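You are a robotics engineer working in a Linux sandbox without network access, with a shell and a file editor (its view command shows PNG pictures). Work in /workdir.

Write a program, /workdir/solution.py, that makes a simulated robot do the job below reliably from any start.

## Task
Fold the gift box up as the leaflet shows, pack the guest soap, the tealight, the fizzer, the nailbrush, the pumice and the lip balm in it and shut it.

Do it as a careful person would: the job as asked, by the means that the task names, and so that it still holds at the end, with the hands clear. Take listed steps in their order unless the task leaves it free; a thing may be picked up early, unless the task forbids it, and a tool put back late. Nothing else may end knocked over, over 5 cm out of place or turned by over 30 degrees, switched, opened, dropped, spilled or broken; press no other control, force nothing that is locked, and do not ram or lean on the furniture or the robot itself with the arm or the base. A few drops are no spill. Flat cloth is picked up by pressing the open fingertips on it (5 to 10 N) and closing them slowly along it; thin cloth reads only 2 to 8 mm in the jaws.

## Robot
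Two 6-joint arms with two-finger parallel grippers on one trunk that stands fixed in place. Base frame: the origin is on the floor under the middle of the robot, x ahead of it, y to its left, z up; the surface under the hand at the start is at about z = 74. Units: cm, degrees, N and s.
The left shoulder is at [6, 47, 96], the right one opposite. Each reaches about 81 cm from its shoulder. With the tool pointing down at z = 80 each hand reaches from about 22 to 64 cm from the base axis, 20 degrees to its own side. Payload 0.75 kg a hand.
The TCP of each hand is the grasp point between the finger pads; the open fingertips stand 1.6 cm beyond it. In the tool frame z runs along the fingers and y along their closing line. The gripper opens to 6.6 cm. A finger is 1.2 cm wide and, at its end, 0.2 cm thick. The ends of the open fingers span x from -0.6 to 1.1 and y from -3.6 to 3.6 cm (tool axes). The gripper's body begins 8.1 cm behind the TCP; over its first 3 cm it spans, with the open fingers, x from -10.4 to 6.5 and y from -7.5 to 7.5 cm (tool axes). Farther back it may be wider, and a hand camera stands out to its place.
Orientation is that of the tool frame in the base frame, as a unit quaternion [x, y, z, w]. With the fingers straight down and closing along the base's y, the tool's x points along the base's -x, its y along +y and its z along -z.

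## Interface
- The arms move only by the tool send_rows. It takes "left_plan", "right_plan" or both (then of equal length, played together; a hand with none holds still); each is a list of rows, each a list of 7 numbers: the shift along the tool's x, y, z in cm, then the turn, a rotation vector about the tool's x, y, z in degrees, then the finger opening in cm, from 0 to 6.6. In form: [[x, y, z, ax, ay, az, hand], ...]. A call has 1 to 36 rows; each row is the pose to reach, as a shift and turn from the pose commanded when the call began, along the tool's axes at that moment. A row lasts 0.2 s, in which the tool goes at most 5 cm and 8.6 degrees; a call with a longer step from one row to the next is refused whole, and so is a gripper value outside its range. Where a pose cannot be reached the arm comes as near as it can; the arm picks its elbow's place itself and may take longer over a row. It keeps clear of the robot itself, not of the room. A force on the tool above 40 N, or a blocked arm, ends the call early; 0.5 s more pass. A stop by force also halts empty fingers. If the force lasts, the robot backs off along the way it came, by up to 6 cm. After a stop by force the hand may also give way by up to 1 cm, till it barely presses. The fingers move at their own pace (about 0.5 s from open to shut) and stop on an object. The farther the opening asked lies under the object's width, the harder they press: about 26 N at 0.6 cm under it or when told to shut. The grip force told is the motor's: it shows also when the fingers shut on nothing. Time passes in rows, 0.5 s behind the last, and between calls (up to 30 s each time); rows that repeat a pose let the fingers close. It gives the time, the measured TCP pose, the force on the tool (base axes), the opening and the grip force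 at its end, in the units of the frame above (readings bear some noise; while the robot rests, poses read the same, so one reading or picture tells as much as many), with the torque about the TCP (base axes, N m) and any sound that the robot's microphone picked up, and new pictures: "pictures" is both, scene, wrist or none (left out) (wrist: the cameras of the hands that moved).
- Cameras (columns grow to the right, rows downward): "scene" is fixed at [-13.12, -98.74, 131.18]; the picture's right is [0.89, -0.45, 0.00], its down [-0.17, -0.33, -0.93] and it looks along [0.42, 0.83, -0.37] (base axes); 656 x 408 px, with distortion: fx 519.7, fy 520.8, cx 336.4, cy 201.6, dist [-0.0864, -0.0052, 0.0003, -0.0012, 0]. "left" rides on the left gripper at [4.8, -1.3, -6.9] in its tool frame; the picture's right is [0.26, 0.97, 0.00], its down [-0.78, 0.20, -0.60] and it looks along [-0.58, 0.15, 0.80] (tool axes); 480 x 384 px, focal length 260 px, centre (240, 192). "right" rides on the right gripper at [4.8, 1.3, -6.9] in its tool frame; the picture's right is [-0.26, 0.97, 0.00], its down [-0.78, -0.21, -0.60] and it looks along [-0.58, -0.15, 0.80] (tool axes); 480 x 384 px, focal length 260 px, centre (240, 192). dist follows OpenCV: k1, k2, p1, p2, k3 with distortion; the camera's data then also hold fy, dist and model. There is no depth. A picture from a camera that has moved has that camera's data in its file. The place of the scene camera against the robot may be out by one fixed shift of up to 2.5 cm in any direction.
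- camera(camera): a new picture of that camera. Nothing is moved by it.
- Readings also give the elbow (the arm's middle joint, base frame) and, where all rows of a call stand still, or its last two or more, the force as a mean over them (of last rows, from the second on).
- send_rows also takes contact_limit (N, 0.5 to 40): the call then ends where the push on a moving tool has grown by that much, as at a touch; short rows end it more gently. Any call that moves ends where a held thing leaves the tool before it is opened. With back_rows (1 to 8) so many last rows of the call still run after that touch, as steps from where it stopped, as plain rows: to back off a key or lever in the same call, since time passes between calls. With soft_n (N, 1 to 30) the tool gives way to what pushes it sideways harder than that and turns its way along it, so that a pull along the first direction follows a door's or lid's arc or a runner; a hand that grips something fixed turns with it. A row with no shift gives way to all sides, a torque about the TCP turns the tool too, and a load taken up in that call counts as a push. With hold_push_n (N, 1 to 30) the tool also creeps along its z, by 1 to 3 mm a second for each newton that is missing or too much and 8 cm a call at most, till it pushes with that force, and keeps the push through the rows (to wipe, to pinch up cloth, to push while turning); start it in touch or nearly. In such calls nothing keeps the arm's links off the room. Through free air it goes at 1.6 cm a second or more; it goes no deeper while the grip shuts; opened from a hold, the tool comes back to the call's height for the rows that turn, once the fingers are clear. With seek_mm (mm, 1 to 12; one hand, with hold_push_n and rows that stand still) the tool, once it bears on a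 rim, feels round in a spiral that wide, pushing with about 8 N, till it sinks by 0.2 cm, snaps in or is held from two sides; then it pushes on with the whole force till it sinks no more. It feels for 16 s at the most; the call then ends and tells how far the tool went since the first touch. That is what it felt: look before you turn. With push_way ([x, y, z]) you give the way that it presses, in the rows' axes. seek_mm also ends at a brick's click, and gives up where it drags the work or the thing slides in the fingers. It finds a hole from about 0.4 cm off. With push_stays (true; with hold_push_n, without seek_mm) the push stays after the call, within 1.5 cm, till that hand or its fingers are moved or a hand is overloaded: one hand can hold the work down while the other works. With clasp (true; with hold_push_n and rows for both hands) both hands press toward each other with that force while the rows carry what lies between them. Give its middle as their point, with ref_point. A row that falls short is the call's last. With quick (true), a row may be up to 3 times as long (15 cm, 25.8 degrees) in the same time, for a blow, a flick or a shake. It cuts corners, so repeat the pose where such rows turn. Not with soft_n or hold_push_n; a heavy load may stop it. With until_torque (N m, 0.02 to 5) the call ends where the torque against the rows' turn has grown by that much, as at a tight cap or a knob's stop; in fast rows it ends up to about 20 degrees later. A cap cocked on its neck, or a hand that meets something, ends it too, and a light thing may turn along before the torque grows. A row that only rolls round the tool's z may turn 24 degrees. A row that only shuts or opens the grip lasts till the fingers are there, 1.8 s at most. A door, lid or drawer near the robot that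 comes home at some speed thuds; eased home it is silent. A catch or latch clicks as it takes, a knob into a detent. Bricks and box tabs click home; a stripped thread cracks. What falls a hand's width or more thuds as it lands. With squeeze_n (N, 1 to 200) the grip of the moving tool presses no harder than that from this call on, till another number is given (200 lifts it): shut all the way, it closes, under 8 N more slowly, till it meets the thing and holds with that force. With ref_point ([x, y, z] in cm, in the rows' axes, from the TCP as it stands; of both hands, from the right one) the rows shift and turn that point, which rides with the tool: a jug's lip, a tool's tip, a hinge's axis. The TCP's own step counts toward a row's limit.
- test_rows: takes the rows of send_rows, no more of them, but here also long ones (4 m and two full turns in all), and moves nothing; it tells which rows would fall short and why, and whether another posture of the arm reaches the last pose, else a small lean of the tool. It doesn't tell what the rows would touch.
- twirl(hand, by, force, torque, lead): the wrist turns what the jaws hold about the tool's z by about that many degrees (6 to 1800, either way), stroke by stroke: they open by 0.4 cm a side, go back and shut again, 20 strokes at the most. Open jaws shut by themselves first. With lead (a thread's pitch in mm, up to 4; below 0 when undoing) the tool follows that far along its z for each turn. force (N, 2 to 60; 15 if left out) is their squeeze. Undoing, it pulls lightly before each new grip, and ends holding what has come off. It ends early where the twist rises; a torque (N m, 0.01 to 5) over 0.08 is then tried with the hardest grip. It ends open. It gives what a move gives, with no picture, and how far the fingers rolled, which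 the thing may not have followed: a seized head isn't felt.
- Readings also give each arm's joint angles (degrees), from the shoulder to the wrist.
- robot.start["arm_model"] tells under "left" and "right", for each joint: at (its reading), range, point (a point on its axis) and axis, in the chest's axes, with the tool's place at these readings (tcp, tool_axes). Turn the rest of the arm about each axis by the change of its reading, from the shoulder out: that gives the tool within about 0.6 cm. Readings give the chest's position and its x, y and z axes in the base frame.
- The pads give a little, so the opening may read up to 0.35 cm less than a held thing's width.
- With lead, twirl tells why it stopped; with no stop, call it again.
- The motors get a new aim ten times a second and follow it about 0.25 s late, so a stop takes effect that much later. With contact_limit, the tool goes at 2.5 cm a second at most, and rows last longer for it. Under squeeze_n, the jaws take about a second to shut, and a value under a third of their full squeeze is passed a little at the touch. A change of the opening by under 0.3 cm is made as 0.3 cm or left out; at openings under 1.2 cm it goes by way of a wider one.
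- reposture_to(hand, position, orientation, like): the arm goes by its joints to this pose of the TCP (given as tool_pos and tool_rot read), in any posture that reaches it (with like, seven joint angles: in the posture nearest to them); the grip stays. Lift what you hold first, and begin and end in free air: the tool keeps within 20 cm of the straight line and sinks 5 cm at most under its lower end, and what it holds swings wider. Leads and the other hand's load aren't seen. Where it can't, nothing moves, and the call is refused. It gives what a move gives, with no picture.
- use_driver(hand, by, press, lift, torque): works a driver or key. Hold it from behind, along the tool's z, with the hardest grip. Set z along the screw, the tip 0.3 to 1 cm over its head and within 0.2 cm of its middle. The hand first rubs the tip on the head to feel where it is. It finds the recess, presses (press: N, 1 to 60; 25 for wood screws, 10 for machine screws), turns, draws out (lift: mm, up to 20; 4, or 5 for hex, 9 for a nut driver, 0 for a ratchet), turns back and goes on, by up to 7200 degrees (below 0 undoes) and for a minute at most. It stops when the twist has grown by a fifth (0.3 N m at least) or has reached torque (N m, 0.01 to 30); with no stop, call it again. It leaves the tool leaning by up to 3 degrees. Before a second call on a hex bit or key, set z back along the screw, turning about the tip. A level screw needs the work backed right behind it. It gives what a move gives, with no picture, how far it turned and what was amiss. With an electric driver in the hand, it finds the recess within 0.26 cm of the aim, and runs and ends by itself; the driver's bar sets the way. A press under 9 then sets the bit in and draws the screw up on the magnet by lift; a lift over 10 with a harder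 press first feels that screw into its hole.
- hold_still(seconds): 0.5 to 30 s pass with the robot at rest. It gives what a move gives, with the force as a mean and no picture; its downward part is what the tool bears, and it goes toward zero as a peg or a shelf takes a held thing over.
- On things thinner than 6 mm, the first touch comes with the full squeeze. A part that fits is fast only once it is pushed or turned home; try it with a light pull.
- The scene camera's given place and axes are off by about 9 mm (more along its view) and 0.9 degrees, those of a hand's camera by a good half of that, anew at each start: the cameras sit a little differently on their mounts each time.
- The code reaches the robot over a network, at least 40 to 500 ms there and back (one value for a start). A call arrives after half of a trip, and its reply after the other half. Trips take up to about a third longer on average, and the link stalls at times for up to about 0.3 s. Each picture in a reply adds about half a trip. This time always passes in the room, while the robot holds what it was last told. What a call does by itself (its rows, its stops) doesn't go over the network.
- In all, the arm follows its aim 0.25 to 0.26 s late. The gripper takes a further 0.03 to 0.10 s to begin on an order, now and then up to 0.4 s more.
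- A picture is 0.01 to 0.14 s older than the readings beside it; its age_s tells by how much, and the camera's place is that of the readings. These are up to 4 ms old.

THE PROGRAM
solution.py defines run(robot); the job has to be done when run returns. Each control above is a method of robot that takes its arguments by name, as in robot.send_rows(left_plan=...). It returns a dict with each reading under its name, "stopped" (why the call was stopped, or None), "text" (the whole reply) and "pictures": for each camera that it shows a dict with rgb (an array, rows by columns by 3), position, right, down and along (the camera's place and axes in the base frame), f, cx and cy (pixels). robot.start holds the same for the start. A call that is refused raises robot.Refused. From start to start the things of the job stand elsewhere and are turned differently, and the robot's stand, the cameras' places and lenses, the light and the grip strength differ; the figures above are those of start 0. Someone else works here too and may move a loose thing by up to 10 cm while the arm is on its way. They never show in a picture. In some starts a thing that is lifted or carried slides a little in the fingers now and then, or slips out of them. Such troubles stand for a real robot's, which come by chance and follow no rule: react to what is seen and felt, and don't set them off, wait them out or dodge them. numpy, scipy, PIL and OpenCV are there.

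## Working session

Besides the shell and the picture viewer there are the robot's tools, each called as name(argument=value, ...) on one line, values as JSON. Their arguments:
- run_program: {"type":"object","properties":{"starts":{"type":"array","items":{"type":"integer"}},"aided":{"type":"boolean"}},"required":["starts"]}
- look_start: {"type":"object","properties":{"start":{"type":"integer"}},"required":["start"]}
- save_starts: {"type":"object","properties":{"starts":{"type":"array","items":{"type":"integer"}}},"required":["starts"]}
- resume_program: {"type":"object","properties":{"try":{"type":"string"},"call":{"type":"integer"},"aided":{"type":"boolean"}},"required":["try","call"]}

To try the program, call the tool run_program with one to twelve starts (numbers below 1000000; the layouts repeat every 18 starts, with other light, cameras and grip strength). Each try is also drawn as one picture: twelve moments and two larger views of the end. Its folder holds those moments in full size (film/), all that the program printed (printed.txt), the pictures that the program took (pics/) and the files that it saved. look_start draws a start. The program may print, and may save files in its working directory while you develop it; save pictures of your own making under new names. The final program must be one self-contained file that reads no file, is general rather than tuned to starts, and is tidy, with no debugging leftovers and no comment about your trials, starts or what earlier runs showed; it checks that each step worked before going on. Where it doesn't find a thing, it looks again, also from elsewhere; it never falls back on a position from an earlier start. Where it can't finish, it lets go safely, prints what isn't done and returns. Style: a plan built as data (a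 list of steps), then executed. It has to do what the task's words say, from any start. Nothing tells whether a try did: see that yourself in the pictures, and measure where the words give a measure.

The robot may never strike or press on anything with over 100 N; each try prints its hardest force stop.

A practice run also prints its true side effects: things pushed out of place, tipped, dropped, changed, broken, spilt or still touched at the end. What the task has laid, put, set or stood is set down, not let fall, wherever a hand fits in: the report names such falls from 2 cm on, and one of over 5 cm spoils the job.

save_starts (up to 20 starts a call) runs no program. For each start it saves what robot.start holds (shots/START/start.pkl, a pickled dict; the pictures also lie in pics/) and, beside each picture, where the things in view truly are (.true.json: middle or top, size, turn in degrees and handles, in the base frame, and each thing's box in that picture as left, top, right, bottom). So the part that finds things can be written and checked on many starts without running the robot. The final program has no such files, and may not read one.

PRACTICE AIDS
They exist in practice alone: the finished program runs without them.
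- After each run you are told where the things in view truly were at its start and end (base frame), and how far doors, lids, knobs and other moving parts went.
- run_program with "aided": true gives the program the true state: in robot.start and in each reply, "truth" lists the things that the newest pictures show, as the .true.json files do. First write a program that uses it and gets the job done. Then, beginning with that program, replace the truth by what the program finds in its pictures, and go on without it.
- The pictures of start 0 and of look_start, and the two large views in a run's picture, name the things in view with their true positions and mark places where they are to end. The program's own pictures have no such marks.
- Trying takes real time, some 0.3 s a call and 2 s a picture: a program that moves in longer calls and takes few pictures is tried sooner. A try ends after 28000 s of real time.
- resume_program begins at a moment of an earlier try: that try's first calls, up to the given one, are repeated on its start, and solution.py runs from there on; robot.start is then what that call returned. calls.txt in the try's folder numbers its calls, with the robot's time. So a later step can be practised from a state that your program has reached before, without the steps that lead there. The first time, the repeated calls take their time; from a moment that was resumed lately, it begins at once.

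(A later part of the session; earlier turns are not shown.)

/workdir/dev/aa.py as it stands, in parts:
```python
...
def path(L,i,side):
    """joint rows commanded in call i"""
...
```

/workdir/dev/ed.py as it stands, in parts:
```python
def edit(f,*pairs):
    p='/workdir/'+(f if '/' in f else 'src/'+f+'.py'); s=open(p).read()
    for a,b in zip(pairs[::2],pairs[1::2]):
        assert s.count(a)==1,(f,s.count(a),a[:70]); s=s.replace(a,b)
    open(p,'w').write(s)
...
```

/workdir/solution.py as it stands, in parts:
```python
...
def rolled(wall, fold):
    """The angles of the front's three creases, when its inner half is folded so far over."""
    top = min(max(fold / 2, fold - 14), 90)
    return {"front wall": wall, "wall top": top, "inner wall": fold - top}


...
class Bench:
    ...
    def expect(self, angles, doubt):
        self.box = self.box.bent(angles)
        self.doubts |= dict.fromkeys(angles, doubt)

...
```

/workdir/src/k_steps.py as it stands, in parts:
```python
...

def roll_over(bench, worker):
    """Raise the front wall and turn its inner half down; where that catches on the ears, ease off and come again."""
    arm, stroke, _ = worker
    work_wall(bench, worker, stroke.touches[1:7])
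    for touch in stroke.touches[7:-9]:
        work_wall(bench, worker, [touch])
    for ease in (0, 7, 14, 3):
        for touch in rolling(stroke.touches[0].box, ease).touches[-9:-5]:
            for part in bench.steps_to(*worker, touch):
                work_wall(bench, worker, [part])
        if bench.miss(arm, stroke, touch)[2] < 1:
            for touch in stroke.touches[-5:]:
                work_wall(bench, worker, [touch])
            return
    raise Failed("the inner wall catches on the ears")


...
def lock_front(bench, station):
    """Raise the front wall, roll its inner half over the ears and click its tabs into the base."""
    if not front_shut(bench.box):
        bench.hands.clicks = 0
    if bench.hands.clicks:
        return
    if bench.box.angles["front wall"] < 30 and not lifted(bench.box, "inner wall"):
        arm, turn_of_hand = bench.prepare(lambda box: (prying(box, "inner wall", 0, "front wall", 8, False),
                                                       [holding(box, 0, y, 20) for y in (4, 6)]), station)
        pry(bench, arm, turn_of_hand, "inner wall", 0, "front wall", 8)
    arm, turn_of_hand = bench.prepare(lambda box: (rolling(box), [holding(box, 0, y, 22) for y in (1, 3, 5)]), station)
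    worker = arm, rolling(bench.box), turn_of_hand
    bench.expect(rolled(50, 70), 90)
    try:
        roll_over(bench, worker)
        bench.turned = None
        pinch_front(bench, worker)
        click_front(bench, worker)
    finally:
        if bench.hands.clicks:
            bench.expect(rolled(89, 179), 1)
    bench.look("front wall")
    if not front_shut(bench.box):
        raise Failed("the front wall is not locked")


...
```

```bash
cd /workdir && python - <<'E'
import sys; sys.path.insert(0,'dev')
from ed import *
edit('k_steps','''    bench.expect(rolled(50, 70), 90)
    try:
        roll_over(bench, worker)''','''    try:
        roll_over(bench, worker)''','''        if bench.hands.clicks:
            bench.expect(rolled(89, 179), 1)
''','''        bench.expect(*((rolled(89, 179), 1) if bench.hands.clicks else (rolled(50, 70), 90)))
''')
E
grep -n "bench.box\b" src/k_steps.py | sed -n 1,200p | awk -F: '$1>165 && $1<275' | cut -c1-170; grep -l "DROP\|drop" runs/*/solution.py | cut -d/ -f2 | cut -c1-3 | uniq -c | tr '\n' ' '
```

```text
173:    bench.expect({side: bench.box.angles[side] + 2}, 6)
211:    arm, box = worker[0], bench.box
223:    arm, at = worker[0], partial(astride, bench.box, x=x)
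239:    bench.run(other, hold, held, [hold.touches[-2], hold.touches[-3], Touch(away, bench.box)], 5, 2)
246:    box, near_end = bench.box.bent(rolled(90, 180)), -np.sign(bench.box.way(1, 0)[0])
253:        bench.box = box
257:        press = clinching(bench.box, near_end)
260:        relieve(bench, worker, astride(bench.box, 1.6, 0.01, x=x), 200, press.touches[1].point)
271:    box = bench.box
     12 065 
```

```bash
cd /workdir && for d in runs/065_*; do echo "== $d: $(cat $d/printed.txt | sed 's/^[0-9]* //' | uniq -c | sed 's/  */ /g' | cut -c1-75 | tr '\n' '|' | cut -c1-330)"; done; sed -n '/^TRIES=9/,$p' runs/065_start74/solution.py; sed -n '/^TRIES=9/,$p' runs/079_start92/solution.py | head -40; diff <(cat src_064/k_steps.py) src/k_steps.py | grep -c "^>"
```

```text
== runs/065_start74:  1 pack the fizzer: TEST drop 0.60.| 1 pack the fizzer: the fizzer is not in the fingers.| 1 pack the pumice: TEST drop 0.00.| 1 pack the lip balm: TEST drop 1.00.| 1 reached step 18, call 462, t 1212, real 3906|
== runs/065_start75:  1 fold the far wing of the lid: stopped in row 12 (left hand): the force o| 1 pack the guest soap: TEST drop 0.35.| 1 pack the tealight: TEST drop 0.00.| 1 pack the pumice: TEST drop 0.60.| 1 reached step 18, call 493, t 1353, real 4213|
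== runs/065_start76:  1 pack the tealight: TEST drop 0.00.| 1 pack the pumice: TEST drop 0.75.| 2 pack the pumice: the pumice does not lie still.| 1 reached step 18, call 551, t 1468, real 4356|
== runs/065_start77:  4 pack the lip balm: the lip balm is not in the fingers.| 1 reached step 16, call 467, t 1238, real 3690|
== runs/065_start78:  1 pack the fizzer: TEST drop 0.35.| 1 pack the lip balm: TEST drop 0.75.| 2 shut the lid: the lid does not stay shut.| 1 reached step 18, call 471, t 1182, real 3810|
== runs/065_start79:  3 pack the lip balm: the lip balm is not found.| 1 pack the lip balm: the lip balm is not in the fingers.| 1 reached step 16, call 526, t 1263, real 3751|
== runs/065_start80:  1 pack the nailbrush: no way is found to move the nailbrush.| 1 pack the nailbrush: the nailbrush does not lie still.| 2 pack the nailbrush: no way is found to move the nailbrush.| 1 reached step 14, call 485, t 1318, real 3913|
== runs/065_start81:  3 pack the lip balm: the lip balm is not in the fingers.| 1 pack the lip balm: stopped in row 4 (left hand): the held thing left the| 1 reached step 16, call 537, t 1382, real 4299|
== runs/065_start82:  1 pack the fizzer: TEST drop 0.35.| 1 pack the nailbrush: TEST drop 1.00.| 1 pack the lip balm: TEST drop 0.75.| 1 reached step 18, call 452, t 1191, real 3717|
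== runs/065_start83:  4 pack the tealight: the tealight is not found.| 1 reached step 12, call 465, t 1271, real 3919|
== runs/065_start84:  1 pack the tealight: TEST drop 1.00.| 1 pack the fizzer: TEST drop 0.75.| 1 pack the lip balm: TEST drop 0.88.| 1 reached step 18, call 463, t 1233, real 3871|
== runs/065_start85:  4 pack the pumice: the pumice is not in the fingers.| 1 reached step 15, call 563, t 1362, real 4077|
TRIES=9

_pack=pack; ONCE=[]
def pack(b,name,slot):
    if name=='lip balm' and not ONCE:
        ONCE.append(1); true=b.wares[name]; note('true',true)
        b.shift(vec(true[0]-2,true[1]+19,180)); b.wares[name]=true+(0,-9.5,0)
        note('hidden',off_lid(b.box,true),off_lid(b.box,b.wares[name]))
    return _pack(b,name,slot)

145
```

```bash
cd /workdir && cat src/g_table.py
```

```text
# ---------------------------------------------------------------- the table and the things on it

class Ware(NamedTuple):
    """A thing to pack: its size, the radius of its corners, the height of its straight sides, and how its
    middle looks against the table (redder, bluer, lighter, rougher)."""
    size: tuple
    corner: float
    sides: float
    looks: tuple

    @property
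    def round(self):
        return 2 * self.corner >= self.size[0]

    def rim(self):
        """Points round it, seen from above, and the way out at each."""
        out = np.array([(cos(a), sin(a), 0) for a in np.arange(5, 360, 10.0)])
        core = vec(*self.size[:2], 0) / 2 - (self.corner, self.corner, 0)
        points = np.sign(out) * core + self.corner * out
        if self.round:
            return points, out
        flat = [(way * (core + self.corner) + t * core * (1 - np.abs(way)), way) for t in np.linspace(-0.9, 0.9, 7)
                for way in (vec(1, 0, 0), vec(-1, 0, 0), vec(0, 1, 0), vec(0, -1, 0))]
        return np.concatenate([np.array(flat).transpose(1, 0, 2), [points[4::9], out[4::9]]], 1)

    def block(self, place, floor=TABLE):
        return vec(*place[:2], floor + self.size[2] / 2), rot_z(place[2]), vec(*self.size) / 2


WARES = {"guest soap": Ware((5.2, 3.5, 1.8), 0.6, 1.6, (0.03, 0.2, -0.03, 0.06)),
         "tealight": Ware((3.8, 3.8, 1.6), 1.9, 1.6, (0.07, -0.72, -0.01, 0.03)),
         "fizzer": Ware((4.0, 4.0, 1.8), 2.0, 1.7, (0.27, 0.21, -0.22, 0.02)),
         "nailbrush": Ware((5.4, 2.8, 1.9), 0.4, 0.8, (0.0, 0.0, -0.3, 0.13)),
         "pumice": Ware((5.0, 3.2, 1.8), 0.6, 1.6, (-0.01, 0.05, -0.28, 0.03)),
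         "lip balm": Ware((4.0, 4.0, 1.8), 2.0, 1.7, (0.02, 0.1, -0.07, 0.09))}
CELL = 0.4


def traits(view):
    """How red, how blue, how light and how rough each pixel is."""
    red, green, blue = np.log(cv2.GaussianBlur(view.rgb.astype(np.float32), (0, 0), 0.7) + 6).transpose(2, 0, 1)
    rough = cv2.GaussianBlur((green - cv2.GaussianBlur(green, (0, 0), 2)) ** 2, (0, 0), 1.5)
    return red - green, blue - green, green, np.sqrt(np.maximum(rough, 0))


def disc_mean(image, known, inner, outer):
    """The mean of the known cells in a ring round each cell."""
    steps = np.arange(-12, 13) * CELL
    radius = np.hypot(*np.meshgrid(steps, steps))
    ring = ((radius >= inner) & (radius < outer)).astype(np.float32)
    return cv2.filter2D(image * known, -1, ring) / np.maximum(cv2.filter2D(1.0 * known, -1, ring), 0.4 * ring.sum())


class Chart:
    """The table from above at some height, as views show it: each cell's traits against those of the bare table."""

    def __init__(self, views, height, edge):
        self.x, self.y = np.meshgrid(np.arange(14, 92, CELL), np.arange(-66, 66, CELL), indexing="ij")
        points = np.dstack([self.x, self.y, np.full(self.x.shape, TABLE + height)])
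        total, weights = np.zeros((5, *self.x.shape)), np.zeros(self.x.shape)
        for view in views:
            pixels = view.project(points)
            steep = (view.camera[0][2] - TABLE) / np.linalg.norm(points - view.camera[0], axis=-1)
            shown = (view.lookup(view.hidden, pixels, 1.0) < 0.1) & (steep > 0.55)
            values = np.array([view.lookup(image, pixels) for image in (*traits(view), view.card)])
            bare = shown & (values[4] < 0.1) & (self.x > edge + 1) & (self.x < edge + 34)
            if bare.sum() > 200:
                total += (values - np.median(values[:, bare], 1)[:, None, None]) * shown * steep ** 3
                weights += shown * steep ** 3
        self.traits, self.known = total[:4] / np.maximum(weights, 1e-6), weights > 0
        self.card = total[4] > 0.15 * weights

    def at(self, image, points):
        cells = (points[..., :2] - (self.x[0, 0], self.y[0, 0])) / CELL
        return map_coordinates(image, np.moveaxis(cells, -1, 0), order=1)

    def near_edge(self):
        """The x at which the table begins: the last line across that parts unlike looks all along."""
        free = self.known & ~self.card & (np.abs(self.y) < 45)
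        steps = np.minimum(np.abs(self.traits[:3, 3:73] - self.traits[:3, :70]).T @ (15, 10, 3), 1).T
        lines = np.array([np.median(step[cells]) if cells.sum() > 40 else 0
                          for step, cells in zip(steps, free[3:] & free[:-3])])
        return self.x[np.flatnonzero(lines >= 0.7 * lines.max())[-1], 0] + CELL / 2

    def leaflet(self, edge):
        """The leaflet as a block that leans back: the best straight foot line with white paper behind it."""
        paper = np.clip(self.traits[1] / 0.08, 0, 1)
        along = np.linspace(-20, 20, 21)
        x, y = (part.ravel() for part in np.meshgrid(np.arange(edge + 25, 90, CELL), np.arange(-35, 36, 1.0)))
        best = -np.inf, None
        for angle in range(-24, 25, 2):
            def mean(behind, offsets):
                ways = np.array([(behind, offset, 0) for offset in offsets]) @ rot_z(angle).T
                return self.at(paper, np.column_stack([x, y])[:, None] + ways[:, :2]).mean(1)

            score = mean(1, along) + mean(2.5, along) - mean(-0.7, along) - mean(-2, along) - 0.2 * mean(1, (-23, 23))
            best = max(best, (score.max(), (x[score.argmax()], y[score.argmax()], angle)), key=lambda option: option[0])
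        x, y, angle = best[1]
        axes = rot_z(angle) @ rot_y(30)
        return vec(x, y, TABLE) + axes @ (9, 0, 16), axes, vec(9.3, 21.6, 17)

    def spots(self, edge, blocks):
        """The cells in the middle of small things on the table, clear of some blocks, how well each stands out,
        and how it looks."""
        points = np.dstack([self.x, self.y, np.full(self.x.shape, TABLE + 0.2)])
        free = self.known & ~self.card & (self.x > edge + 0.5) & (distance(points, blocks) > 0.5)
        own = np.array([image - cv2.resize(median_filter((image * free)[1::3, 1::3], 9), image.shape[::-1])
                        for image in self.traits])
        odd = np.minimum(np.linalg.norm(own.T / (0.06, 0.07, 0.3, 0.08), axis=-1), 1).T
        clear = disc_mean(odd, free, 0, 1.9) - disc_mean(odd, free, 3.2, 4.4)
        chosen = (clear > 0.25) & (disc_mean(1.0 * free, free | True, 0, 1.5) > 0.7) & (np.abs(self.y) < 59) & (self.x < 82)
        return points[chosen], clear[chosen], np.array([disc_mean(image, free, 0, 1.5)[chosen] for image in own]).T


def find_wares(views, names, edge, blocks, trust=1.0):
    """The places of those of some things that views show on the table, clear of some blocks.
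    With less trust in their looks, they are known more by their shape."""
    points, clear, looks = Chart(views, 1.6, edge).spots(edge, blocks)
    options = []
    for name in names:
        own = np.array(WARES[name].looks)
        scatter = vec(0.02, 0.02, 0.1, 0.025) + vec(0.2, 0.2, 0, 0.3) * np.abs(own)
        costs = trust * np.linalg.norm((looks - own) / scatter, axis=1) + 4 * (0.8 - clear)
        for _ in range(3):
            if costs.min(initial=np.inf) > 4.5:
                break
            point = points[costs.argmin()]
            view = max(views, key=lambda v: v.fitness(point))
            place, share = fit_ware(view, WARES[name], point, 1.4)
            options.append((costs.min() + 10 * (0.9 - share), name, place))
            costs[np.linalg.norm(points - point, axis=1) < 3] = np.inf
    found = {}
    for cost, name, place in sorted(options, key=lambda option: option[0]):
        if cost < 4.5 and name not in found and all(np.hypot(*(place - p)[:2]) > 2.5 for p in found.values()):
            found[name] = place
    return found


def covered(view, points):
    """How surely a view shows something else than card round each point, from -1 to 1."""
    disc = np.array([(r * cos(a), r * sin(a), 0) for r in (0.6, 1.2) for a in range(0, 360, 45)])
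    return -view.lookup(view.evidence, view.project(points[..., None, :] + disc)).mean(-1)


def find_inside(view, name, box, blocks):
    """The place of a thing that a view shows on the floor of the box, clear of some blocks."""
    cells = np.array([box.point(x, y, CARD + 1.6) for x in np.arange(-7.5, 7.6, 0.5) for y in np.arange(-5, 6.1, 0.5)])
    cells = cells[(distance(cells, blocks) > 1.2) & (covered(view, cells) > 0.85)]
    return {name: fit_ware(view, WARES[name], np.median(cells, 0), 1.4, TABLE + CARD)[0]} if len(cells) else {}


def fit_ware(view, ware, near, reach, floor=TABLE):
    """The place of a thing, within reach of a guess, at which its edges show best, and the share of them that do."""
    slopes = np.array([np.gradient(image * weight) for image, weight in zip(traits(view), (3, 3, 1))])
    tensor = [cv2.GaussianBlur(np.sum(slopes[:, i] * slopes[:, k], 0), (0, 0), 0.8) for i, k in ((1, 1), (0, 1), (0, 0))]
    rim, out = ware.rim()

    def shown(centres, angle):
        points, ways = rim @ rot_z(angle).T + (*centres.mean(0), floor), out @ rot_z(angle).T
        front = np.sum(ways * (view.camera[0] - points), 1) > 0.15 * (view.camera[0][2] - floor)
        points = np.concatenate([points + ware.sides * UP, points[front] + 0.15 * UP])
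        ways = np.concatenate([ways, ways[front]])
        u, v = view.across(points, ways, np.cross(UP, ways))[1].T
        pixels = view.project(points + np.pad(centres - centres.mean(0), ((0, 0), (0, 1)))[:, None])
        xx, xy, yy = (view.lookup(part, pixels) for part in tensor)
        square = np.sqrt(np.maximum((xx - yy) * (u * u - v * v) + 4 * xy * u * v, 0))
        free = view.lookup(view.hidden, pixels, 1.0) < 0.1
        return np.sum(np.tanh(square / 0.06) * free, 1) / np.maximum(free.sum(1), 0.6 * len(points))

    place, share = vec(*near[:2], 0), 0.0
    for span, step, spin in ((reach, 0.2, np.arange(0, 180, 10)), (0.21, 0.07, np.arange(-7.5, 8, 2.5))):
        centres = place[:2] + np.array(list(product(np.arange(-span, span + 0.01, step), repeat=2)))
        angles = [0.0] if ware.round else place[2] + spin
        shares = np.array([shown(centres, angle) for angle in angles])
        i, k = np.unravel_index(shares.argmax(), shares.shape)
        place, share = vec(*centres[k], angles[i]), shares[i, k]
    return place, share
```

```bash
cd /workdir && for s in 77 81 85 80 79 83; do echo "== $s"; grep "gap \|##\|sight" runs/065_start$s/log.txt | tail -9 | sed 's/np.float64//g; s/  */ /g' | cut -c1-110; done; python - <<'E'
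import glob,cv2,numpy as np
t=[]
for s in (77,81,85,80,79,83):
    p=sorted(glob.glob(f'/workdir/runs/065_start{s}/pics/*[tt].png'))
    im=cv2.resize(cv2.imread(p[-1]),(420,336)); cv2.putText(im,str(s),(4,24),0,0.8,(0,0,255),2); t.append(im)
cv2.imwrite('/workdir/v/a.png',np.vstack([np.hstack(t[:3]),np.hstack(t[3:])]))
E
```

```text
== 77
448 1177 sight #116 lip balm True [ 30. -33.33 0. ] [ 30.3 -33.5 53.7]
451 1188 gap 5.95 of 4.0
451 1188 ## Trying to pack the lip balm: the lip balm is not in the fingers.
455 1200 sight #118 lip balm True [ 29.93 -33.4 0. ] [ 30.3 -33.5 53.7]
458 1210 gap 5.45 of 4.0
458 1210 ## Trying to pack the lip balm: the lip balm is not in the fingers.
462 1222 sight #120 lip balm True [ 30. -33.33 0. ] [ 30.3 -33.5 53.7]
465 1233 gap 6.31 of 4.0
465 1233 ## Trying to pack the lip balm: the lip balm is not in the fingers.
== 81
520 1338 sight #135 lip balm True [41.08 0.65 0. ] [ 43.6 -10.4 -13.3]
522 1344 sight #136 lip balm True [40.78 0.65 0. ] [ 43.6 -10.4 -13.3]
525 1354 gap 0.00 of 4.0
525 1354 ## Trying to pack the lip balm: the lip balm is not in the fingers.
529 1365 sight #138 lip balm True [41.96 2.5 0. ] [ 44.1 -8.7 -12.3]
530 1367 sight #139 lip balm True [41.87 2.34 0. ] [ 44.1 -8.7 -12.3]
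533 1373 gap 4.18 of 4.0
534 1376 gap 1.33 of 4.0
534 1376 ## Trying to pack the lip balm: stopped in row 4 (left hand): the held thing left the tool; the comma
== 85
542 1304 ## Trying to pack the pumice: the pumice is not in the fingers.
548 1320 sight #175 pumice False [ 40.6 -14.33 100. ] [ 40.6 -13.7 99.7]
549 1322 sight #176 pumice True [ 40.86 -13.59 100. ] [ 40.6 -13.7 99.7]
552 1331 gap 1.74 of 3.2
552 1331 ## Trying to pack the pumice: the pumice is not in the fingers.
557 1344 sight #178 pumice False [ 40.86 -13.59 100. ] [ 41.2 -13.6 99.7]
558 1347 sight #179 pumice True [ 41.34 -14.07 102.5 ] [ 41.2 -13.6 99.7]
561 1357 gap 1.74 of 3.2
561 1357 ## Trying to pack the pumice: the pumice is not in the fingers.
== 80
473 1278 ## Trying to pack the nailbrush: the nailbrush does not lie still.
477 1291 sight #133 nailbrush True [23.2 -1.61 37.5 ] [ 35.4 -4.6 -47.7]
477 1291 ## Trying to pack the nailbrush: no way is found to move the nailbrush.
480 1303 sight #135 nailbrush False [23.2 -1.61 37.5 ] [ 35.4 -4.6 -47.7]
481 1306 sight #136 nailbrush False [23.2 -1.61 37.5 ] [ 35.4 -4.6 -47.7]
482 1308 sight #137 nailbrush True [ 35.57 -4.3 140. ] [ 35.4 -4.6 -47.7]
483 1312 sight #138 nailbrush False [ 35.57 -4.3 140. ] [ 35.4 -4.6 -47.7]
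484 1316 sight #139 nailbrush True [24.26 -0.86 90. ] [ 35.4 -4.6 -47.7]
484 1316 ## Trying to pack the nailbrush: no way is found to move the nailbrush.
== 79
515 1233 sight #177 lip balm False [ 36.07 -29.08 0. ] [ 33.2 -38.8 15.9]
516 1235 sight #178 lip balm False [ 36.07 -29.08 0. ] [ 33.2 -38.8 15.9]
517 1237 sight #179 lip balm False [ 36.07 -29.08 0. ] [ 33.2 -38.8 15.9]
517 1237 sight #179 lip balm True [ 33.4 -38.8 0. ] [ 33.2 -38.8 15.9]
519 1242 sight #180 lip balm False [ 33.4 -38.8 0. ] [ 33.2 -38.8 15.9]
520 1245 sight #181 lip balm False [ 33.4 -38.8 0. ] [ 33.2 -38.8 15.9]
521 1247 sight #182 lip balm True [ 33.13 -38.6 0. ] [ 33.2 -38.8 15.9]
524 1258 gap 1.77 of 4.0
524 1258 ## Trying to pack the lip balm: the lip balm is not in the fingers.
== 83
457 1247 sight #149 tealight False [42.93 15.16 0. ] [45. 18.8 23.5]
458 1249 sight #150 tealight False [42.93 15.16 0. ] [45. 18.8 23.5]
459 1252 sight #151 tealight False [42.93 15.16 0. ] [45. 18.8 23.5]
461 1257 sight #152 tealight False [42.93 15.16 0. ] [45. 18.8 23.5]
462 1261 sight #153 tealight False [42.93 15.16 0. ] [45. 18.8 23.5]
463 1264 sight #154 tealight False [42.93 15.16 0. ] [45. 18.8 23.5]
464 1267 sight #155 tealight False [42.93 15.16 0. ] [45. 18.8 23.5]
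464 1267 sight #155 tealight False [42.93 15.16 0. ] [45. 18.8 23.5]
464 1267 ## Trying to pack the tealight: the tealight is not found.Traceback (most recent call last):
  File "<stdin>", line 5, in <module>
IndexError: list index out of range
```

View /workdir/v/a.png

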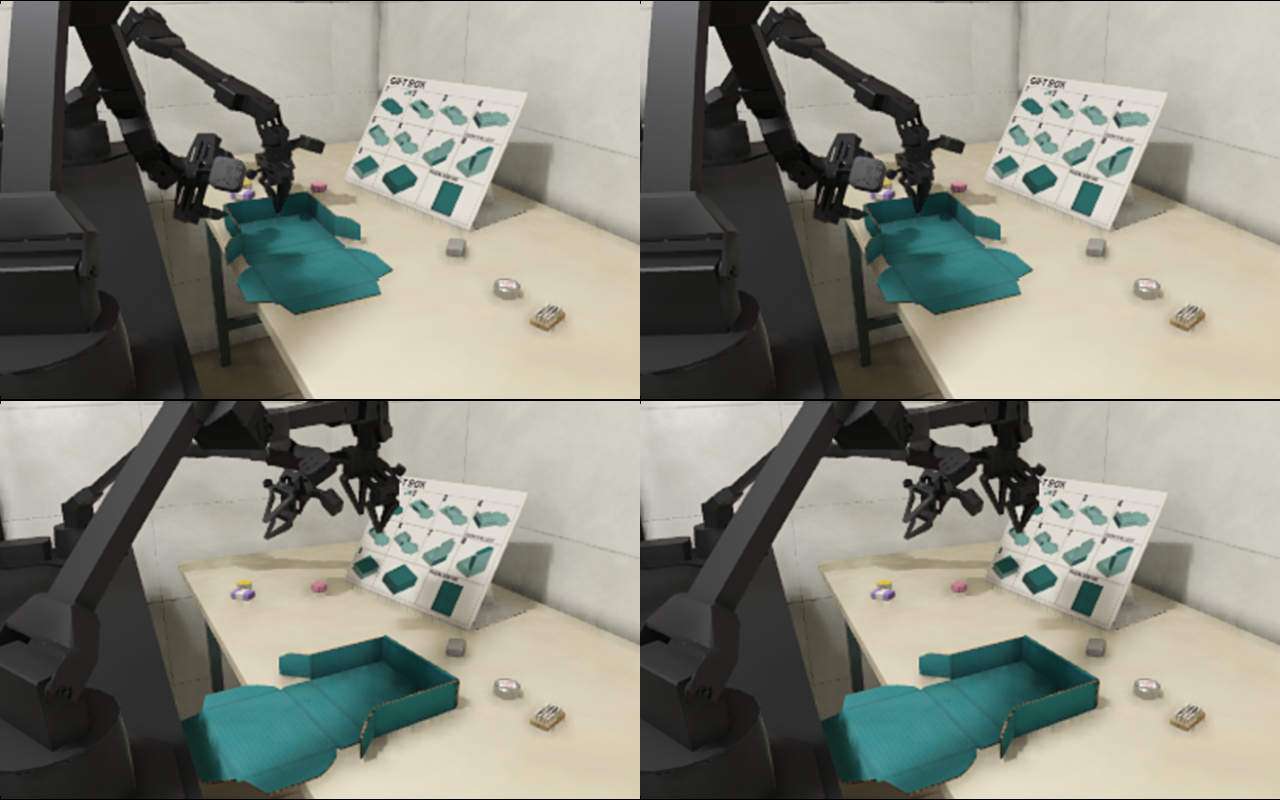

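```bash
cd /workdir; ls; ls src; wc -l src/*.py final_080.py solution.py; cp final_080.py solution.py; python -m py_compile solution.py && echo ok; diff <(cat src_080/*.py) <(cat src/*.py)
```

```text
__pycache__
dev
exp
final_064.py
final_068.py
final_077.py
final_080.py
pics
runs
shots
solution.py
src
src_055
src_056
src_061
src_062
src_063
src_064
src_066
src_068
src_073
src_076
src_077
src_080
src_old
start0
v
a_geom.py
b_arm.py
c_hands.py
d_box.py
e_view.py
f_track.py
g_survey.py
g_table.py
h_stroke.py
i_folds.py
j_work.py
k_steps.py
l_plan.py
    97 src/a_geom.py
   135 src/b_arm.py
   125 src/c_hands.py
   189 src/d_box.py
   152 src/e_view.py
   163 src/f_track.py
   159 src/g_survey.py
   179 src/g_table.py
   105 src/h_stroke.py
   284 src/i_folds.py
   383 src/j_work.py
   637 src/k_steps.py
    68 src/l_plan.py
  2630 final_080.py
  2835 solution.py
  8141 total
ok
8c8
< from functools import cache, cached_property
---
> from functools import cache, cached_property, partial
1466c1466
< def astride(box, height, opening, down=0.0, out=0.0, tilt=0.0):
---
> def astride(box, height, opening, down=0.0, out=0.0, tilt=0.0, x=0.0):
1468c1468
<     return Touch(box.point(0, opening / 2 - 7.15, height), box, box.way(0, -out, -down), opening=opening,
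---
>     return Touch(box.point(x, opening / 2 - 7.15, height), box, box.way(0, -out, -down), opening=opening,
1476a1477,1484
> def clinching(box, end):
>     """Shut fingers that come over the tray and press on one end of the front wall's top, their tips' edge across it."""
>     first, above, *touches = bearing(box, box.point(7.3 * end, -6.65, 5.2), 3, 31, ())
>     return Stroke([first._replace(point=first.point + box.way(2 * end, 10, 2)),
>                    above._replace(point=above.point + box.way(2 * end, 0)), *touches],
>                   ramps(box.way(-end, 0), range(30, 56, 5), range(-45, 46, 15), (-8, 0, 8)), NONE)
> 
> 
2184,2186c2192,2194
< def click_front(bench, worker):
<     """Press the doubled wall down, held in the fingers or else from above, till both tabs click."""
<     arm, box, hands = worker[0], bench.box, bench.hands
---
> def press_front(bench, worker, x=0.0):
>     """Take the doubled wall ever more firmly and press it down, till both tabs click."""
>     arm, at = worker[0], partial(astride, bench.box, x=x)
2188,2190c2196,2198
<         if hands.clicks < 2:
<             work_wall(bench, worker, [astride(box, max(arm.pose()[0][2] - TABLE, 0.8), 1.6), astride(box, 2.2, 1.6)], 5, 2)
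<             work_wall(bench, worker, [astride(box, 2.2, 0.01)], rest=5, squeeze_n=squeeze)
---
>         if bench.hands.clicks < 2:
>             work_wall(bench, worker, [at(max(arm.pose()[0][2] - TABLE, 0.8), 1.6), at(2.2, 1.6)], 5, 2)
>             work_wall(bench, worker, [at(2.2, 0.01)], rest=5, squeeze_n=squeeze)
2192,2197c2200,2245
<                 if hands.clicks < 2:
<                     work_wall(bench, worker, [astride(box, 2, 0.01, down)], rest=2)
<             work_wall(bench, worker, [astride(box, 1.6, 0.01)], 5, 0)
<     work_wall(bench, worker, [astride(box, 1.6, 2.4)], 5, 2, squeeze_n=200)
<     work_wall(bench, worker, [astride(box, 4, 4), astride(box, 8, WIDE_OPEN)], 5)
<     if hands.clicks == 1:
---
>                 if bench.hands.clicks < 2:
>                     work_wall(bench, worker, [at(2, 0.01, down)], rest=2)
>             work_wall(bench, worker, [at(1.6, 0.01)], 5, 0)
> 
> 
> def relieve(bench, worker, pinch, squeeze, away):
>     """The fingers pinch the doubled wall and keep the box, while the holding hand comes off the card to a place."""
>     (arm, stroke, turn_of_hand), (other, hold, held) = worker, bench.holder
>     work_wall(bench, worker, [pinch], rest=5, squeeze_n=squeeze)
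>     other.steady, bench.holder = False, (arm, stroke._replace(touches=[pinch]), turn_of_hand)
>     bench.run(other, hold, held, [hold.touches[-2], hold.touches[-3], Touch(away, bench.box)], 5, 2)
> 
> 
> def clinch_front(bench, worker):
>     """Pinch the doubled wall a little aside, bring the hold from the base to the wall's top, and press with both hands.
>     Gives the pinch's place along the wall."""
>     arm, other = worker[0], bench.holder[0]
>     box, near_end = bench.box.bent(rolled(90, 180)), -np.sign(bench.box.way(1, 0)[0])
>     x, press = -2.5 * near_end, clinching(box, near_end)
>     work_wall(bench, worker, [astride(box, 1.6, 1.6), astride(box, 2, 1.6, x=x)], 5, 2)
>     turns, worth = rank(other, press, bench.things())
>     for touch in press.touches if len(turns) else ():
>         worth = np.minimum(worth, (apart(*press.pose(touch, turns), touch.opening, arm) - 2) / 4)
>     if worth.max(initial=0) > 0:
>         bench.box = box
>         relieve(bench, worker, astride(box, 2, 0.01, x=x), 12, box.point(0, 8, 9))
>         bench.enter(other, press, turns[worth.argmax()], picture=True)
>         bench.glance(other)
>         press = clinching(bench.box, near_end)
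>         bench.put_hold(other, press, turns[worth.argmax()])
>         press_front(bench, worker, x)
>         relieve(bench, worker, astride(bench.box, 1.6, 0.01, x=x), 200, press.touches[1].point)
>         bench.run(other, press, turns[worth.argmax()], press.touches[:1], 6)
>         bench.park(other)
>         bench.holder = None
>     return x
> 
> 
> def click_front(bench, worker):
>     """Press the doubled wall down till both tabs click: held in the fingers, with both hands, or from above."""
>     press_front(bench, worker)
>     x = 0 if bench.hands.clicks else clinch_front(bench, worker)
>     box = bench.box
>     work_wall(bench, worker, [astride(box, 1.6, 2.4, x=x)], 5, 2, squeeze_n=200)
>     work_wall(bench, worker, [astride(box, 4, 4, x=x), astride(box, 8, WIDE_OPEN, x=x)], 5)
>     if bench.hands.clicks == 1 and bench.holder:
2201c2249
<     if not hands.clicks:
---
>     if not bench.hands.clicks:
2217d2264
<     bench.expect(rolled(50, 70), 90)
2224,2225c2271
<         if bench.hands.clicks:
<             bench.expect(rolled(89, 179), 1)
---
>         bench.expect(*((rolled(89, 179), 1) if bench.hands.clicks else (rolled(50, 70), 90)))
```

```bash
cd /workdir; grep -n "held_by" -n src/*.py; sed -n '/^class Haul/,/^def /p' src/k_steps.py | head -220
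```

```text
src/k_steps.py:488:    def held_by(self, arm):
src/k_steps.py:528:        if haul.held_by(arm):
src/k_steps.py:570:    if not haul.held_by(arm):
src/k_steps.py:590:        if haul.held_by(arm):
class Haul(NamedTuple):
    """A thing's way to a target in the box or on the table; the fingers close across it, or askew by an angle."""
    name: str
    target: tuple
    boxed: bool
    skew: float = 0

    @property
    def width(self):
        return WARES[self.name].size[1 if abs(self.skew) < 45 else 0]

    def held_by(self, arm):
        return -0.6 < arm.gap - self.width < 0.6 + abs(self.skew) / 30

    def stroke(self, box, place, play):
        yaws = range(0, 360, 15) if WARES[self.name].round else (0, 180)
        turns = ramps(rot_z(place[2] + self.skew)[:, 1], (0,), yaws, range(0, 46, 9))
        return handling(box, vec(*place[:2], TABLE + CARD * inside(box, place)), turns,
                        min(self.width + play + abs(self.skew) / 25, WIDE_OPEN))

    def taking(self, box, place):
        return self.stroke(box, place, 1.2 if inside(box, place) else 2.4)

    def putting(self, box):
        return self.stroke(box, slot_place(box, self.target) if self.boxed else vec(*self.target), 0.5)


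def share_haul(bench, box, haul):
```

```bash
cd /workdir; sed -n 440,640p src/k_steps.py; cat src/l_plan.py; grep -n "WARES" -A9 src/g_table.py | head -40
```

```text
def search(bench, name):
    """Look for a thing round where it last lay, then all over the table. Says whether it was found."""
    areas = [(arm, table_side(arm, bench.edge + 2), 4, (30, 38, 46)) for arm in bench.hands.arms]
    if name in bench.wares:
        last = vec(*bench.wares[name][:2], TABLE)
        areas.sort(key=lambda area: area[0].sign * last[1])
        areas[:0] = [(areas[0][0], middle + vec(*product((-8, 0, 8), (-8, 0, 8), (0,))), 2, (28, 35, 42))
                     for middle in (last, bench.box.point(0, 0))]
    views = []
    for arm, *area in areas:
        bench.park(bench.hands.other(arm))
        for view in bench.scout(arm, *area):
            views.append(view)
            if sight_ware(bench, [view], name):
                return True
    return bool(views) and sight_ware(bench, views, name, np.inf)


def seek(bench, name):
    """Search for a thing till it is found, the second time with the box taken aside, as its lid may hide it."""
    if search(bench, name):
        return
    last = bench.wares.get(name, bench.box.on("lid", PANELS["lid"].length))
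    bench.settle(lambda box: off_lid(box, last) / 50, MIDDLE)
    if not search(bench, name):
        raise Failed("the %s is not found" % name)


def slot_place(box, slot):
    return vec(*box.point(*slot[:2])[:2], box.place[2] + slot[2])


def lean_of(turns):
    """How far hands lean about their closing line, toward their camera's side or away from it."""
    return np.round(np.degrees(np.arcsin(turns[..., 2, 0])))


class Haul(NamedTuple):
    """A thing's way to a target in the box or on the table; the fingers close across it, or askew by an angle."""
    name: str
    target: tuple
    boxed: bool
    skew: float = 0

    @property
    def width(self):
        return WARES[self.name].size[1 if abs(self.skew) < 45 else 0]

    def held_by(self, arm):
        return -0.6 < arm.gap - self.width < 0.6 + abs(self.skew) / 30

    def stroke(self, box, place, play):
        yaws = range(0, 360, 15) if WARES[self.name].round else (0, 180)
        turns = ramps(rot_z(place[2] + self.skew)[:, 1], (0,), yaws, range(0, 46, 9))
        return handling(box, vec(*place[:2], TABLE + CARD * inside(box, place)), turns,
                        min(self.width + play + abs(self.skew) / 25, WIDE_OPEN))

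    def taking(self, box, place):
        return self.stroke(box, place, 1.2 if inside(box, place) else 2.4)

    def putting(self, box):
        return self.stroke(box, slot_place(box, self.target) if self.boxed else vec(*self.target), 0.5)


def share_haul(bench, box, haul):
    """The best worth, arm and turns of its hand for a haul; the hand leans alike at both ends."""
    best, place = (0.0, None, None, None), bench.wares[haul.name]
    if not inside(box, place) and off_lid(box, place) < 2.5:
        return best
    things = bench.things(haul.name) + contents(bench, box)
    for arm in bench.hands.arms:
        takes, taking = rank(arm, haul.taking(box, place), things)
        if len(takes):
            puts, putting = rank(arm, haul.putting(box), things)
            worth = (0.8 * np.minimum(taking[:, None], putting) + 0.1 * (taking[:, None] + putting)
                     - 0.002 * np.abs(lean_of(puts))) * (lean_of(takes)[:, None] == lean_of(puts))
            if worth.size and worth.max() > best[0]:
                i, k = np.unravel_index(worth.argmax(), worth.shape)
                best = worth.max(), arm, takes[i], puts[k]
    return best


def grip(bench, haul, arm, stroke, turn_of_hand):
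    """Shut the fingers gently; where they stop short because their tips drag on the floor, raise them a little."""
    down = stroke.touches[-1]
    for rise in (0, 0.4, 0.8):
        bench.run(arm, stroke, turn_of_hand, [down._replace(point=down.point + rise * UP, opening=0.01)],
                  rest=7, squeeze_n=GRIP)
        if haul.held_by(arm):
            return
        if arm.gap < haul.width:
            break
    raise Failed("the %s is not in the fingers" % haul.name)


def take_ware(bench, haul):
    """Grip a thing where it lies. Gives the arm, its stroke and its hand's turns for both ends of the haul."""
    name = haul.name
    for _ in range(4):
        _, arm, take, put = share_haul(bench, bench.box, haul)
        if arm is None:
            raise Failed("no way is found to move the %s" % name)
        box, planned = bench.box, bench.wares[name]
        bench.park(bench.hands.other(arm))
        bench.enter(arm, haul.taking(box, planned), take, picture=True)
        if not sight_ware(bench, [bench.hands.view(arm)], name):
            seek(bench, name)
            bench.check_place(box)
        twist = wrap(2 * (bench.wares[name] - planned)[2]) / 2
        if np.hypot(*(bench.wares[name] - planned)[:2]) < 1.5 and abs(twist) < 15:
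            break
    else:
        raise Failed("the %s does not lie still" % name)
    stroke, take = haul.taking(bench.box, bench.wares[name]), rot_z(twist) @ take
    _, near, down = stroke.touches
    bench.enter(arm, stroke, take)
    bench.run(arm, stroke, take, [near, down], 7, 2)
    grip(bench, haul, arm, stroke, take)
    return arm, stroke, take, put


def bring(bench, arm, stroke, turn_of_hand, **options):
    bench.travel(arm, arm.reach(*stroke.pose(stroke.touches[0], turn_of_hand))[0], 0.01, 1.5, **options)


def lay_ware(bench, haul, arm, stroke, turn_of_hand):
    """Set the held thing down from above, and lift the hand off it."""
    above, near, down = stroke.touches
    bench.run(arm, stroke, turn_of_hand, [touch._replace(opening=0.01)
                                          for touch in (above, near, down._replace(force=-1.5 * UP))], 6, 2)
    if not haul.held_by(arm):
        raise Failed("the %s has slipped out" % haul.name)
    bench.run(arm, stroke, turn_of_hand, [down], rest=3)
    bench.run(arm, stroke, turn_of_hand, [near, above], 8, 0, squeeze_n=200)
    bench.run(arm, stroke, turn_of_hand, [above._replace(opening=WIDE_OPEN)], rest=3, pictures="wrist")


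def carry_ware(bench, haul):
    """Take a thing to its target, or after a trouble back to where it lay. Gives the arm, which is left above it."""
    arm, stroke, take, put = take_ware(bench, haul)
    planned = bench.box
    try:
        bench.run(arm, stroke, take, [stroke.touches[0]._replace(opening=0.01)], 10, 0)
        bring(bench, arm, haul.putting(bench.box), put, picture=haul.boxed)
        if haul.boxed and not bench.glance(arm):
            bench.look(busy=arm)
            bench.park(bench.hands.other(arm))
        bench.check_place(planned)
        lay_ware(bench, haul, arm, haul.putting(bench.box), put)
    except (Failed, bench.hands.robot.Refused):
        if haul.held_by(arm):
            tip, rot = arm.pose()
            bench.hands.move(arm, [(np.maximum(tip, (-np.inf, -np.inf, TABLE + 8.5)), rot)])
            bring(bench, arm, stroke, take)
            lay_ware(bench, haul, arm, stroke, take)
        else:
            bench.wares[haul.name] = vec(*arm.pose()[0][:2], 0)
        raise
    return arm


def fetch(bench, name):
    """Move a thing that the hand reaches only at a slant to a free spot nearer to its arm."""
    place = bench.wares[name]
    spots = np.array(list(product(np.arange(bench.edge + 7, 54, 2), np.sign(place[1]) * np.arange(20, 50, 2), (TABLE,))))
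    spots = spots[np.minimum(off_lid(bench.box, spots), distance(spots, bench.box.blocks() + bench.things(name))) > 7]
    spots = spots[np.argsort(np.hypot(spots[:, 0] - 44, np.abs(spots[:, 1]) - 38))[:12:4]]
    hauls = [Haul(name, (*spot[:2], angle), False, skew) for spot in spots for angle, skew in (
        [(0, 0)] if WARES[name].round else product((0, 45, -45, 90), (0, 15, -15, 30, -30, 90, 78, 102)))]
    if not hauls:
        raise Failed("there is no free spot for the %s" % name)
    haul = max(hauls, key=lambda h: share_haul(bench, bench.box, h)[0] / (1 + abs(h.skew) / 60))
    carry_ware(bench, haul)
    bench.wares[name] = vec(*haul.target)


def pack(bench, name, slot):
    """Lay a thing in its place in the box."""
    haul = Haul(name, slot, True)
    if name not in bench.wares:
        seek(bench, name)
    place = bench.wares[name]
    if not inside(bench.box, place):
        stroke = haul.taking(Box((-100, 0, 0)), place)
        upright = stroke._replace(turns=stroke.turns[np.abs(lean_of(stroke.turns)) < 20])
        if max(rank(arm, upright, bench.things(name))[1].max(initial=0) for arm in bench.hands.arms) < 0.2:
            fetch(bench, name)
        lid_side = bench.wares[name][1] * bench.box.way(0, 1)[1] > 0
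        bench.settle(lambda box: share_haul(bench, box, haul)[0], (37, -7 if lid_side else 7, 180))
    if inside(bench.box, place) and not share_haul(bench, bench.box, haul)[0]:
        slot = wrap(place - bench.box.place) @ rot_z(bench.box.place[2])
    else:
        arm = carry_ware(bench, haul)
        bench.glance(arm)
        if covered(bench.hands.view(arm), bench.box.point(*slot[:2], CARD + 1.6)) < -0.5:
            raise Failed("the %s is not in its place" % name)
    del bench.wares[name]
    bench.packed[name] = slot


# ---------------------------------------------------------------- the plan

class Step(NamedTuple):
    what: str
    action: Callable
    arguments: tuple = ()


SIDE = Fold(0, 1.2, ((3, 0), (6, 0)), 168, 88)
WING = Fold(-0.8, 1.5, ((3, 17), (3, 14), (0, 13)), 168, 89)
FLAP = Fold(0, 1.5, ((0, 15), (0, 13.5)), 118, 58)
SLOTS = {"guest soap": (-4.6, 3.0, 90), "tealight": (0.9, -2.4, 0), "fizzer": (5.3, -2.4, 0),
         "nailbrush": (0.0, 3.0, 90), "pumice": (4.7, 3.0, 90), "lip balm": (-4.3, -3.0, 0)}


def make_plan(box):
    """The steps of the job. Each fold names the place of the box at which the arms reach it best."""
    near, far = ("right", "left") if cos(box.place[2]) < 0 else ("left", "right")
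    return [
        Step("fold up the near side", fold_up, (near + " side", SIDE, (42, 0, 180))),
        Step("fold up the far side", fold_up, (far + " side", SIDE, (37, 0, 180))),
        *(Step("turn in the %s front ear" % side, turn_in, (side + " front ear", MIDDLE)) for side in (far, near)),
        Step("roll the front wall over and lock it", lock_front, (MIDDLE,)),
        *(Step("turn in the %s back ear" % side, turn_in, (side + " back ear", MIDDLE)) for side in (far, near)),
        Step("raise the back wall", raise_back, (80, 25, MIDDLE)),
        Step("fold the far wing of the lid", fold_up, (far + " wing", WING, (40, 8, 170))),
        Step("fold the flap of the lid", fold_up, ("flap", FLAP, (40, 8, 175))),
        Step("fold the near wing of the lid", fold_up, (near + " wing", WING, (40, 10, 195))),
        Step("set the box on its base", set_down, (MIDDLE,)),
        *(Step("pack the " + name, pack, (name, slot)) for name, slot in SLOTS.items()),
        Step("shut the lid", shut_lid, (MIDDLE,))]


def attempt(bench, step, tries=9):
    """Do a step; after a trouble get the hands clear, look again and go on from what is seen."""
    bench.tried = []
    for count in range(tries):
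        bench.turned = None
        try:
            if count and bench.box:
                bench.look(*(name for name, doubt in bench.doubts.items() if doubt > 5))
            step.action(bench, *step.arguments)
            return True
        except (Failed, bench.hands.robot.Refused) as trouble:
            print("Trying to %s: %s." % (step.what, trouble))
            bench.tried += [] if bench.turned is None else [bench.turned]
            bench.recover()
    return False


def finish(bench):
    bench.let_go()
    for arm in bench.hands.arms:
        bench.park(arm)


def run(robot):
    bench = Bench(Hands(robot))
    if not attempt(bench, Step("find the box and the things", chart_table)):
        print("Nothing is done: the box was not found.")
        return
    plan = make_plan(bench.box)
    while plan and attempt(bench, plan[0]):
        plan.pop(0)
    attempt(bench, Step("take the hands clear", finish), 1)
    print("Not done: %s." % "; ".join(step.what for step in plan) if plan else "The box is folded, packed and shut.")
32:WARES = {"guest soap": Ware((5.2, 3.5, 1.8), 0.6, 1.6, (0.03, 0.2, -0.03, 0.06)),
33-         "tealight": Ware((3.8, 3.8, 1.6), 1.9, 1.6, (0.07, -0.72, -0.01, 0.03)),
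34-         "fizzer": Ware((4.0, 4.0, 1.8), 2.0, 1.7, (0.27, 0.21, -0.22, 0.02)),
35-         "nailbrush": Ware((5.4, 2.8, 1.9), 0.4, 0.8, (0.0, 0.0, -0.3, 0.13)),
36-         "pumice": Ware((5.0, 3.2, 1.8), 0.6, 1.6, (-0.01, 0.05, -0.28, 0.03)),
37-         "lip balm": Ware((4.0, 4.0, 1.8), 2.0, 1.7, (0.02, 0.1, -0.07, 0.09))}
38-CELL = 0.4
39-
40-
41-def traits(view):
--
123:        own = np.array(WARES[name].looks)
124-        scatter = vec(0.02, 0.02, 0.1, 0.025) + vec(0.2, 0.2, 0, 0.3) * np.abs(own)
125-        costs = trust * np.linalg.norm((looks - own) / scatter, axis=1) + 4 * (0.8 - clear)
126-        for _ in range(3):
127-            if costs.min(initial=np.inf) > 4.5:
128-                break
129-            point = points[costs.argmin()]
130-            view = max(views, key=lambda v: v.fitness(point))
131:            place, share = fit_ware(view, WARES[name], point, 1.4)
132-            options.append((costs.min() + 10 * (0.9 - share), name, place))
133-            costs[np.linalg.norm(points - point, axis=1) < 3] = np.inf
134-    found = {}
135-    for cost, name, place in sorted(options, key=lambda option: option[0]):
136-        if cost < 4.5 and name not in found and all(np.hypot(*(place - p)[:2]) > 2.5 for p in found.values()):
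137-            found[name] = place
138-    return found
139-
140-
--
151:    return {name: fit_ware(view, WARES[name], np.median(cells, 0), 1.4, TABLE + CARD)[0]} if len(cells) else {}
152-
153-
154-def fit_ware(view, ware, near, reach, floor=TABLE):
155-    """The place of a thing, within reach of a guess, at which its edges show best, and the share of them that do."""
156-    slopes = np.array([np.gradient(image * weight) for image, weight in zip(traits(view), (3, 3, 1))])
157-    tensor = [cv2.GaussianBlur(np.sum(slopes[:, i] * slopes[:, k], 0), (0, 0), 0.8) for i, k in ((1, 1), (0, 1), (0, 0))]
158-    rim, out = ware.rim()
159-
160-    def shown(centres, angle):
```

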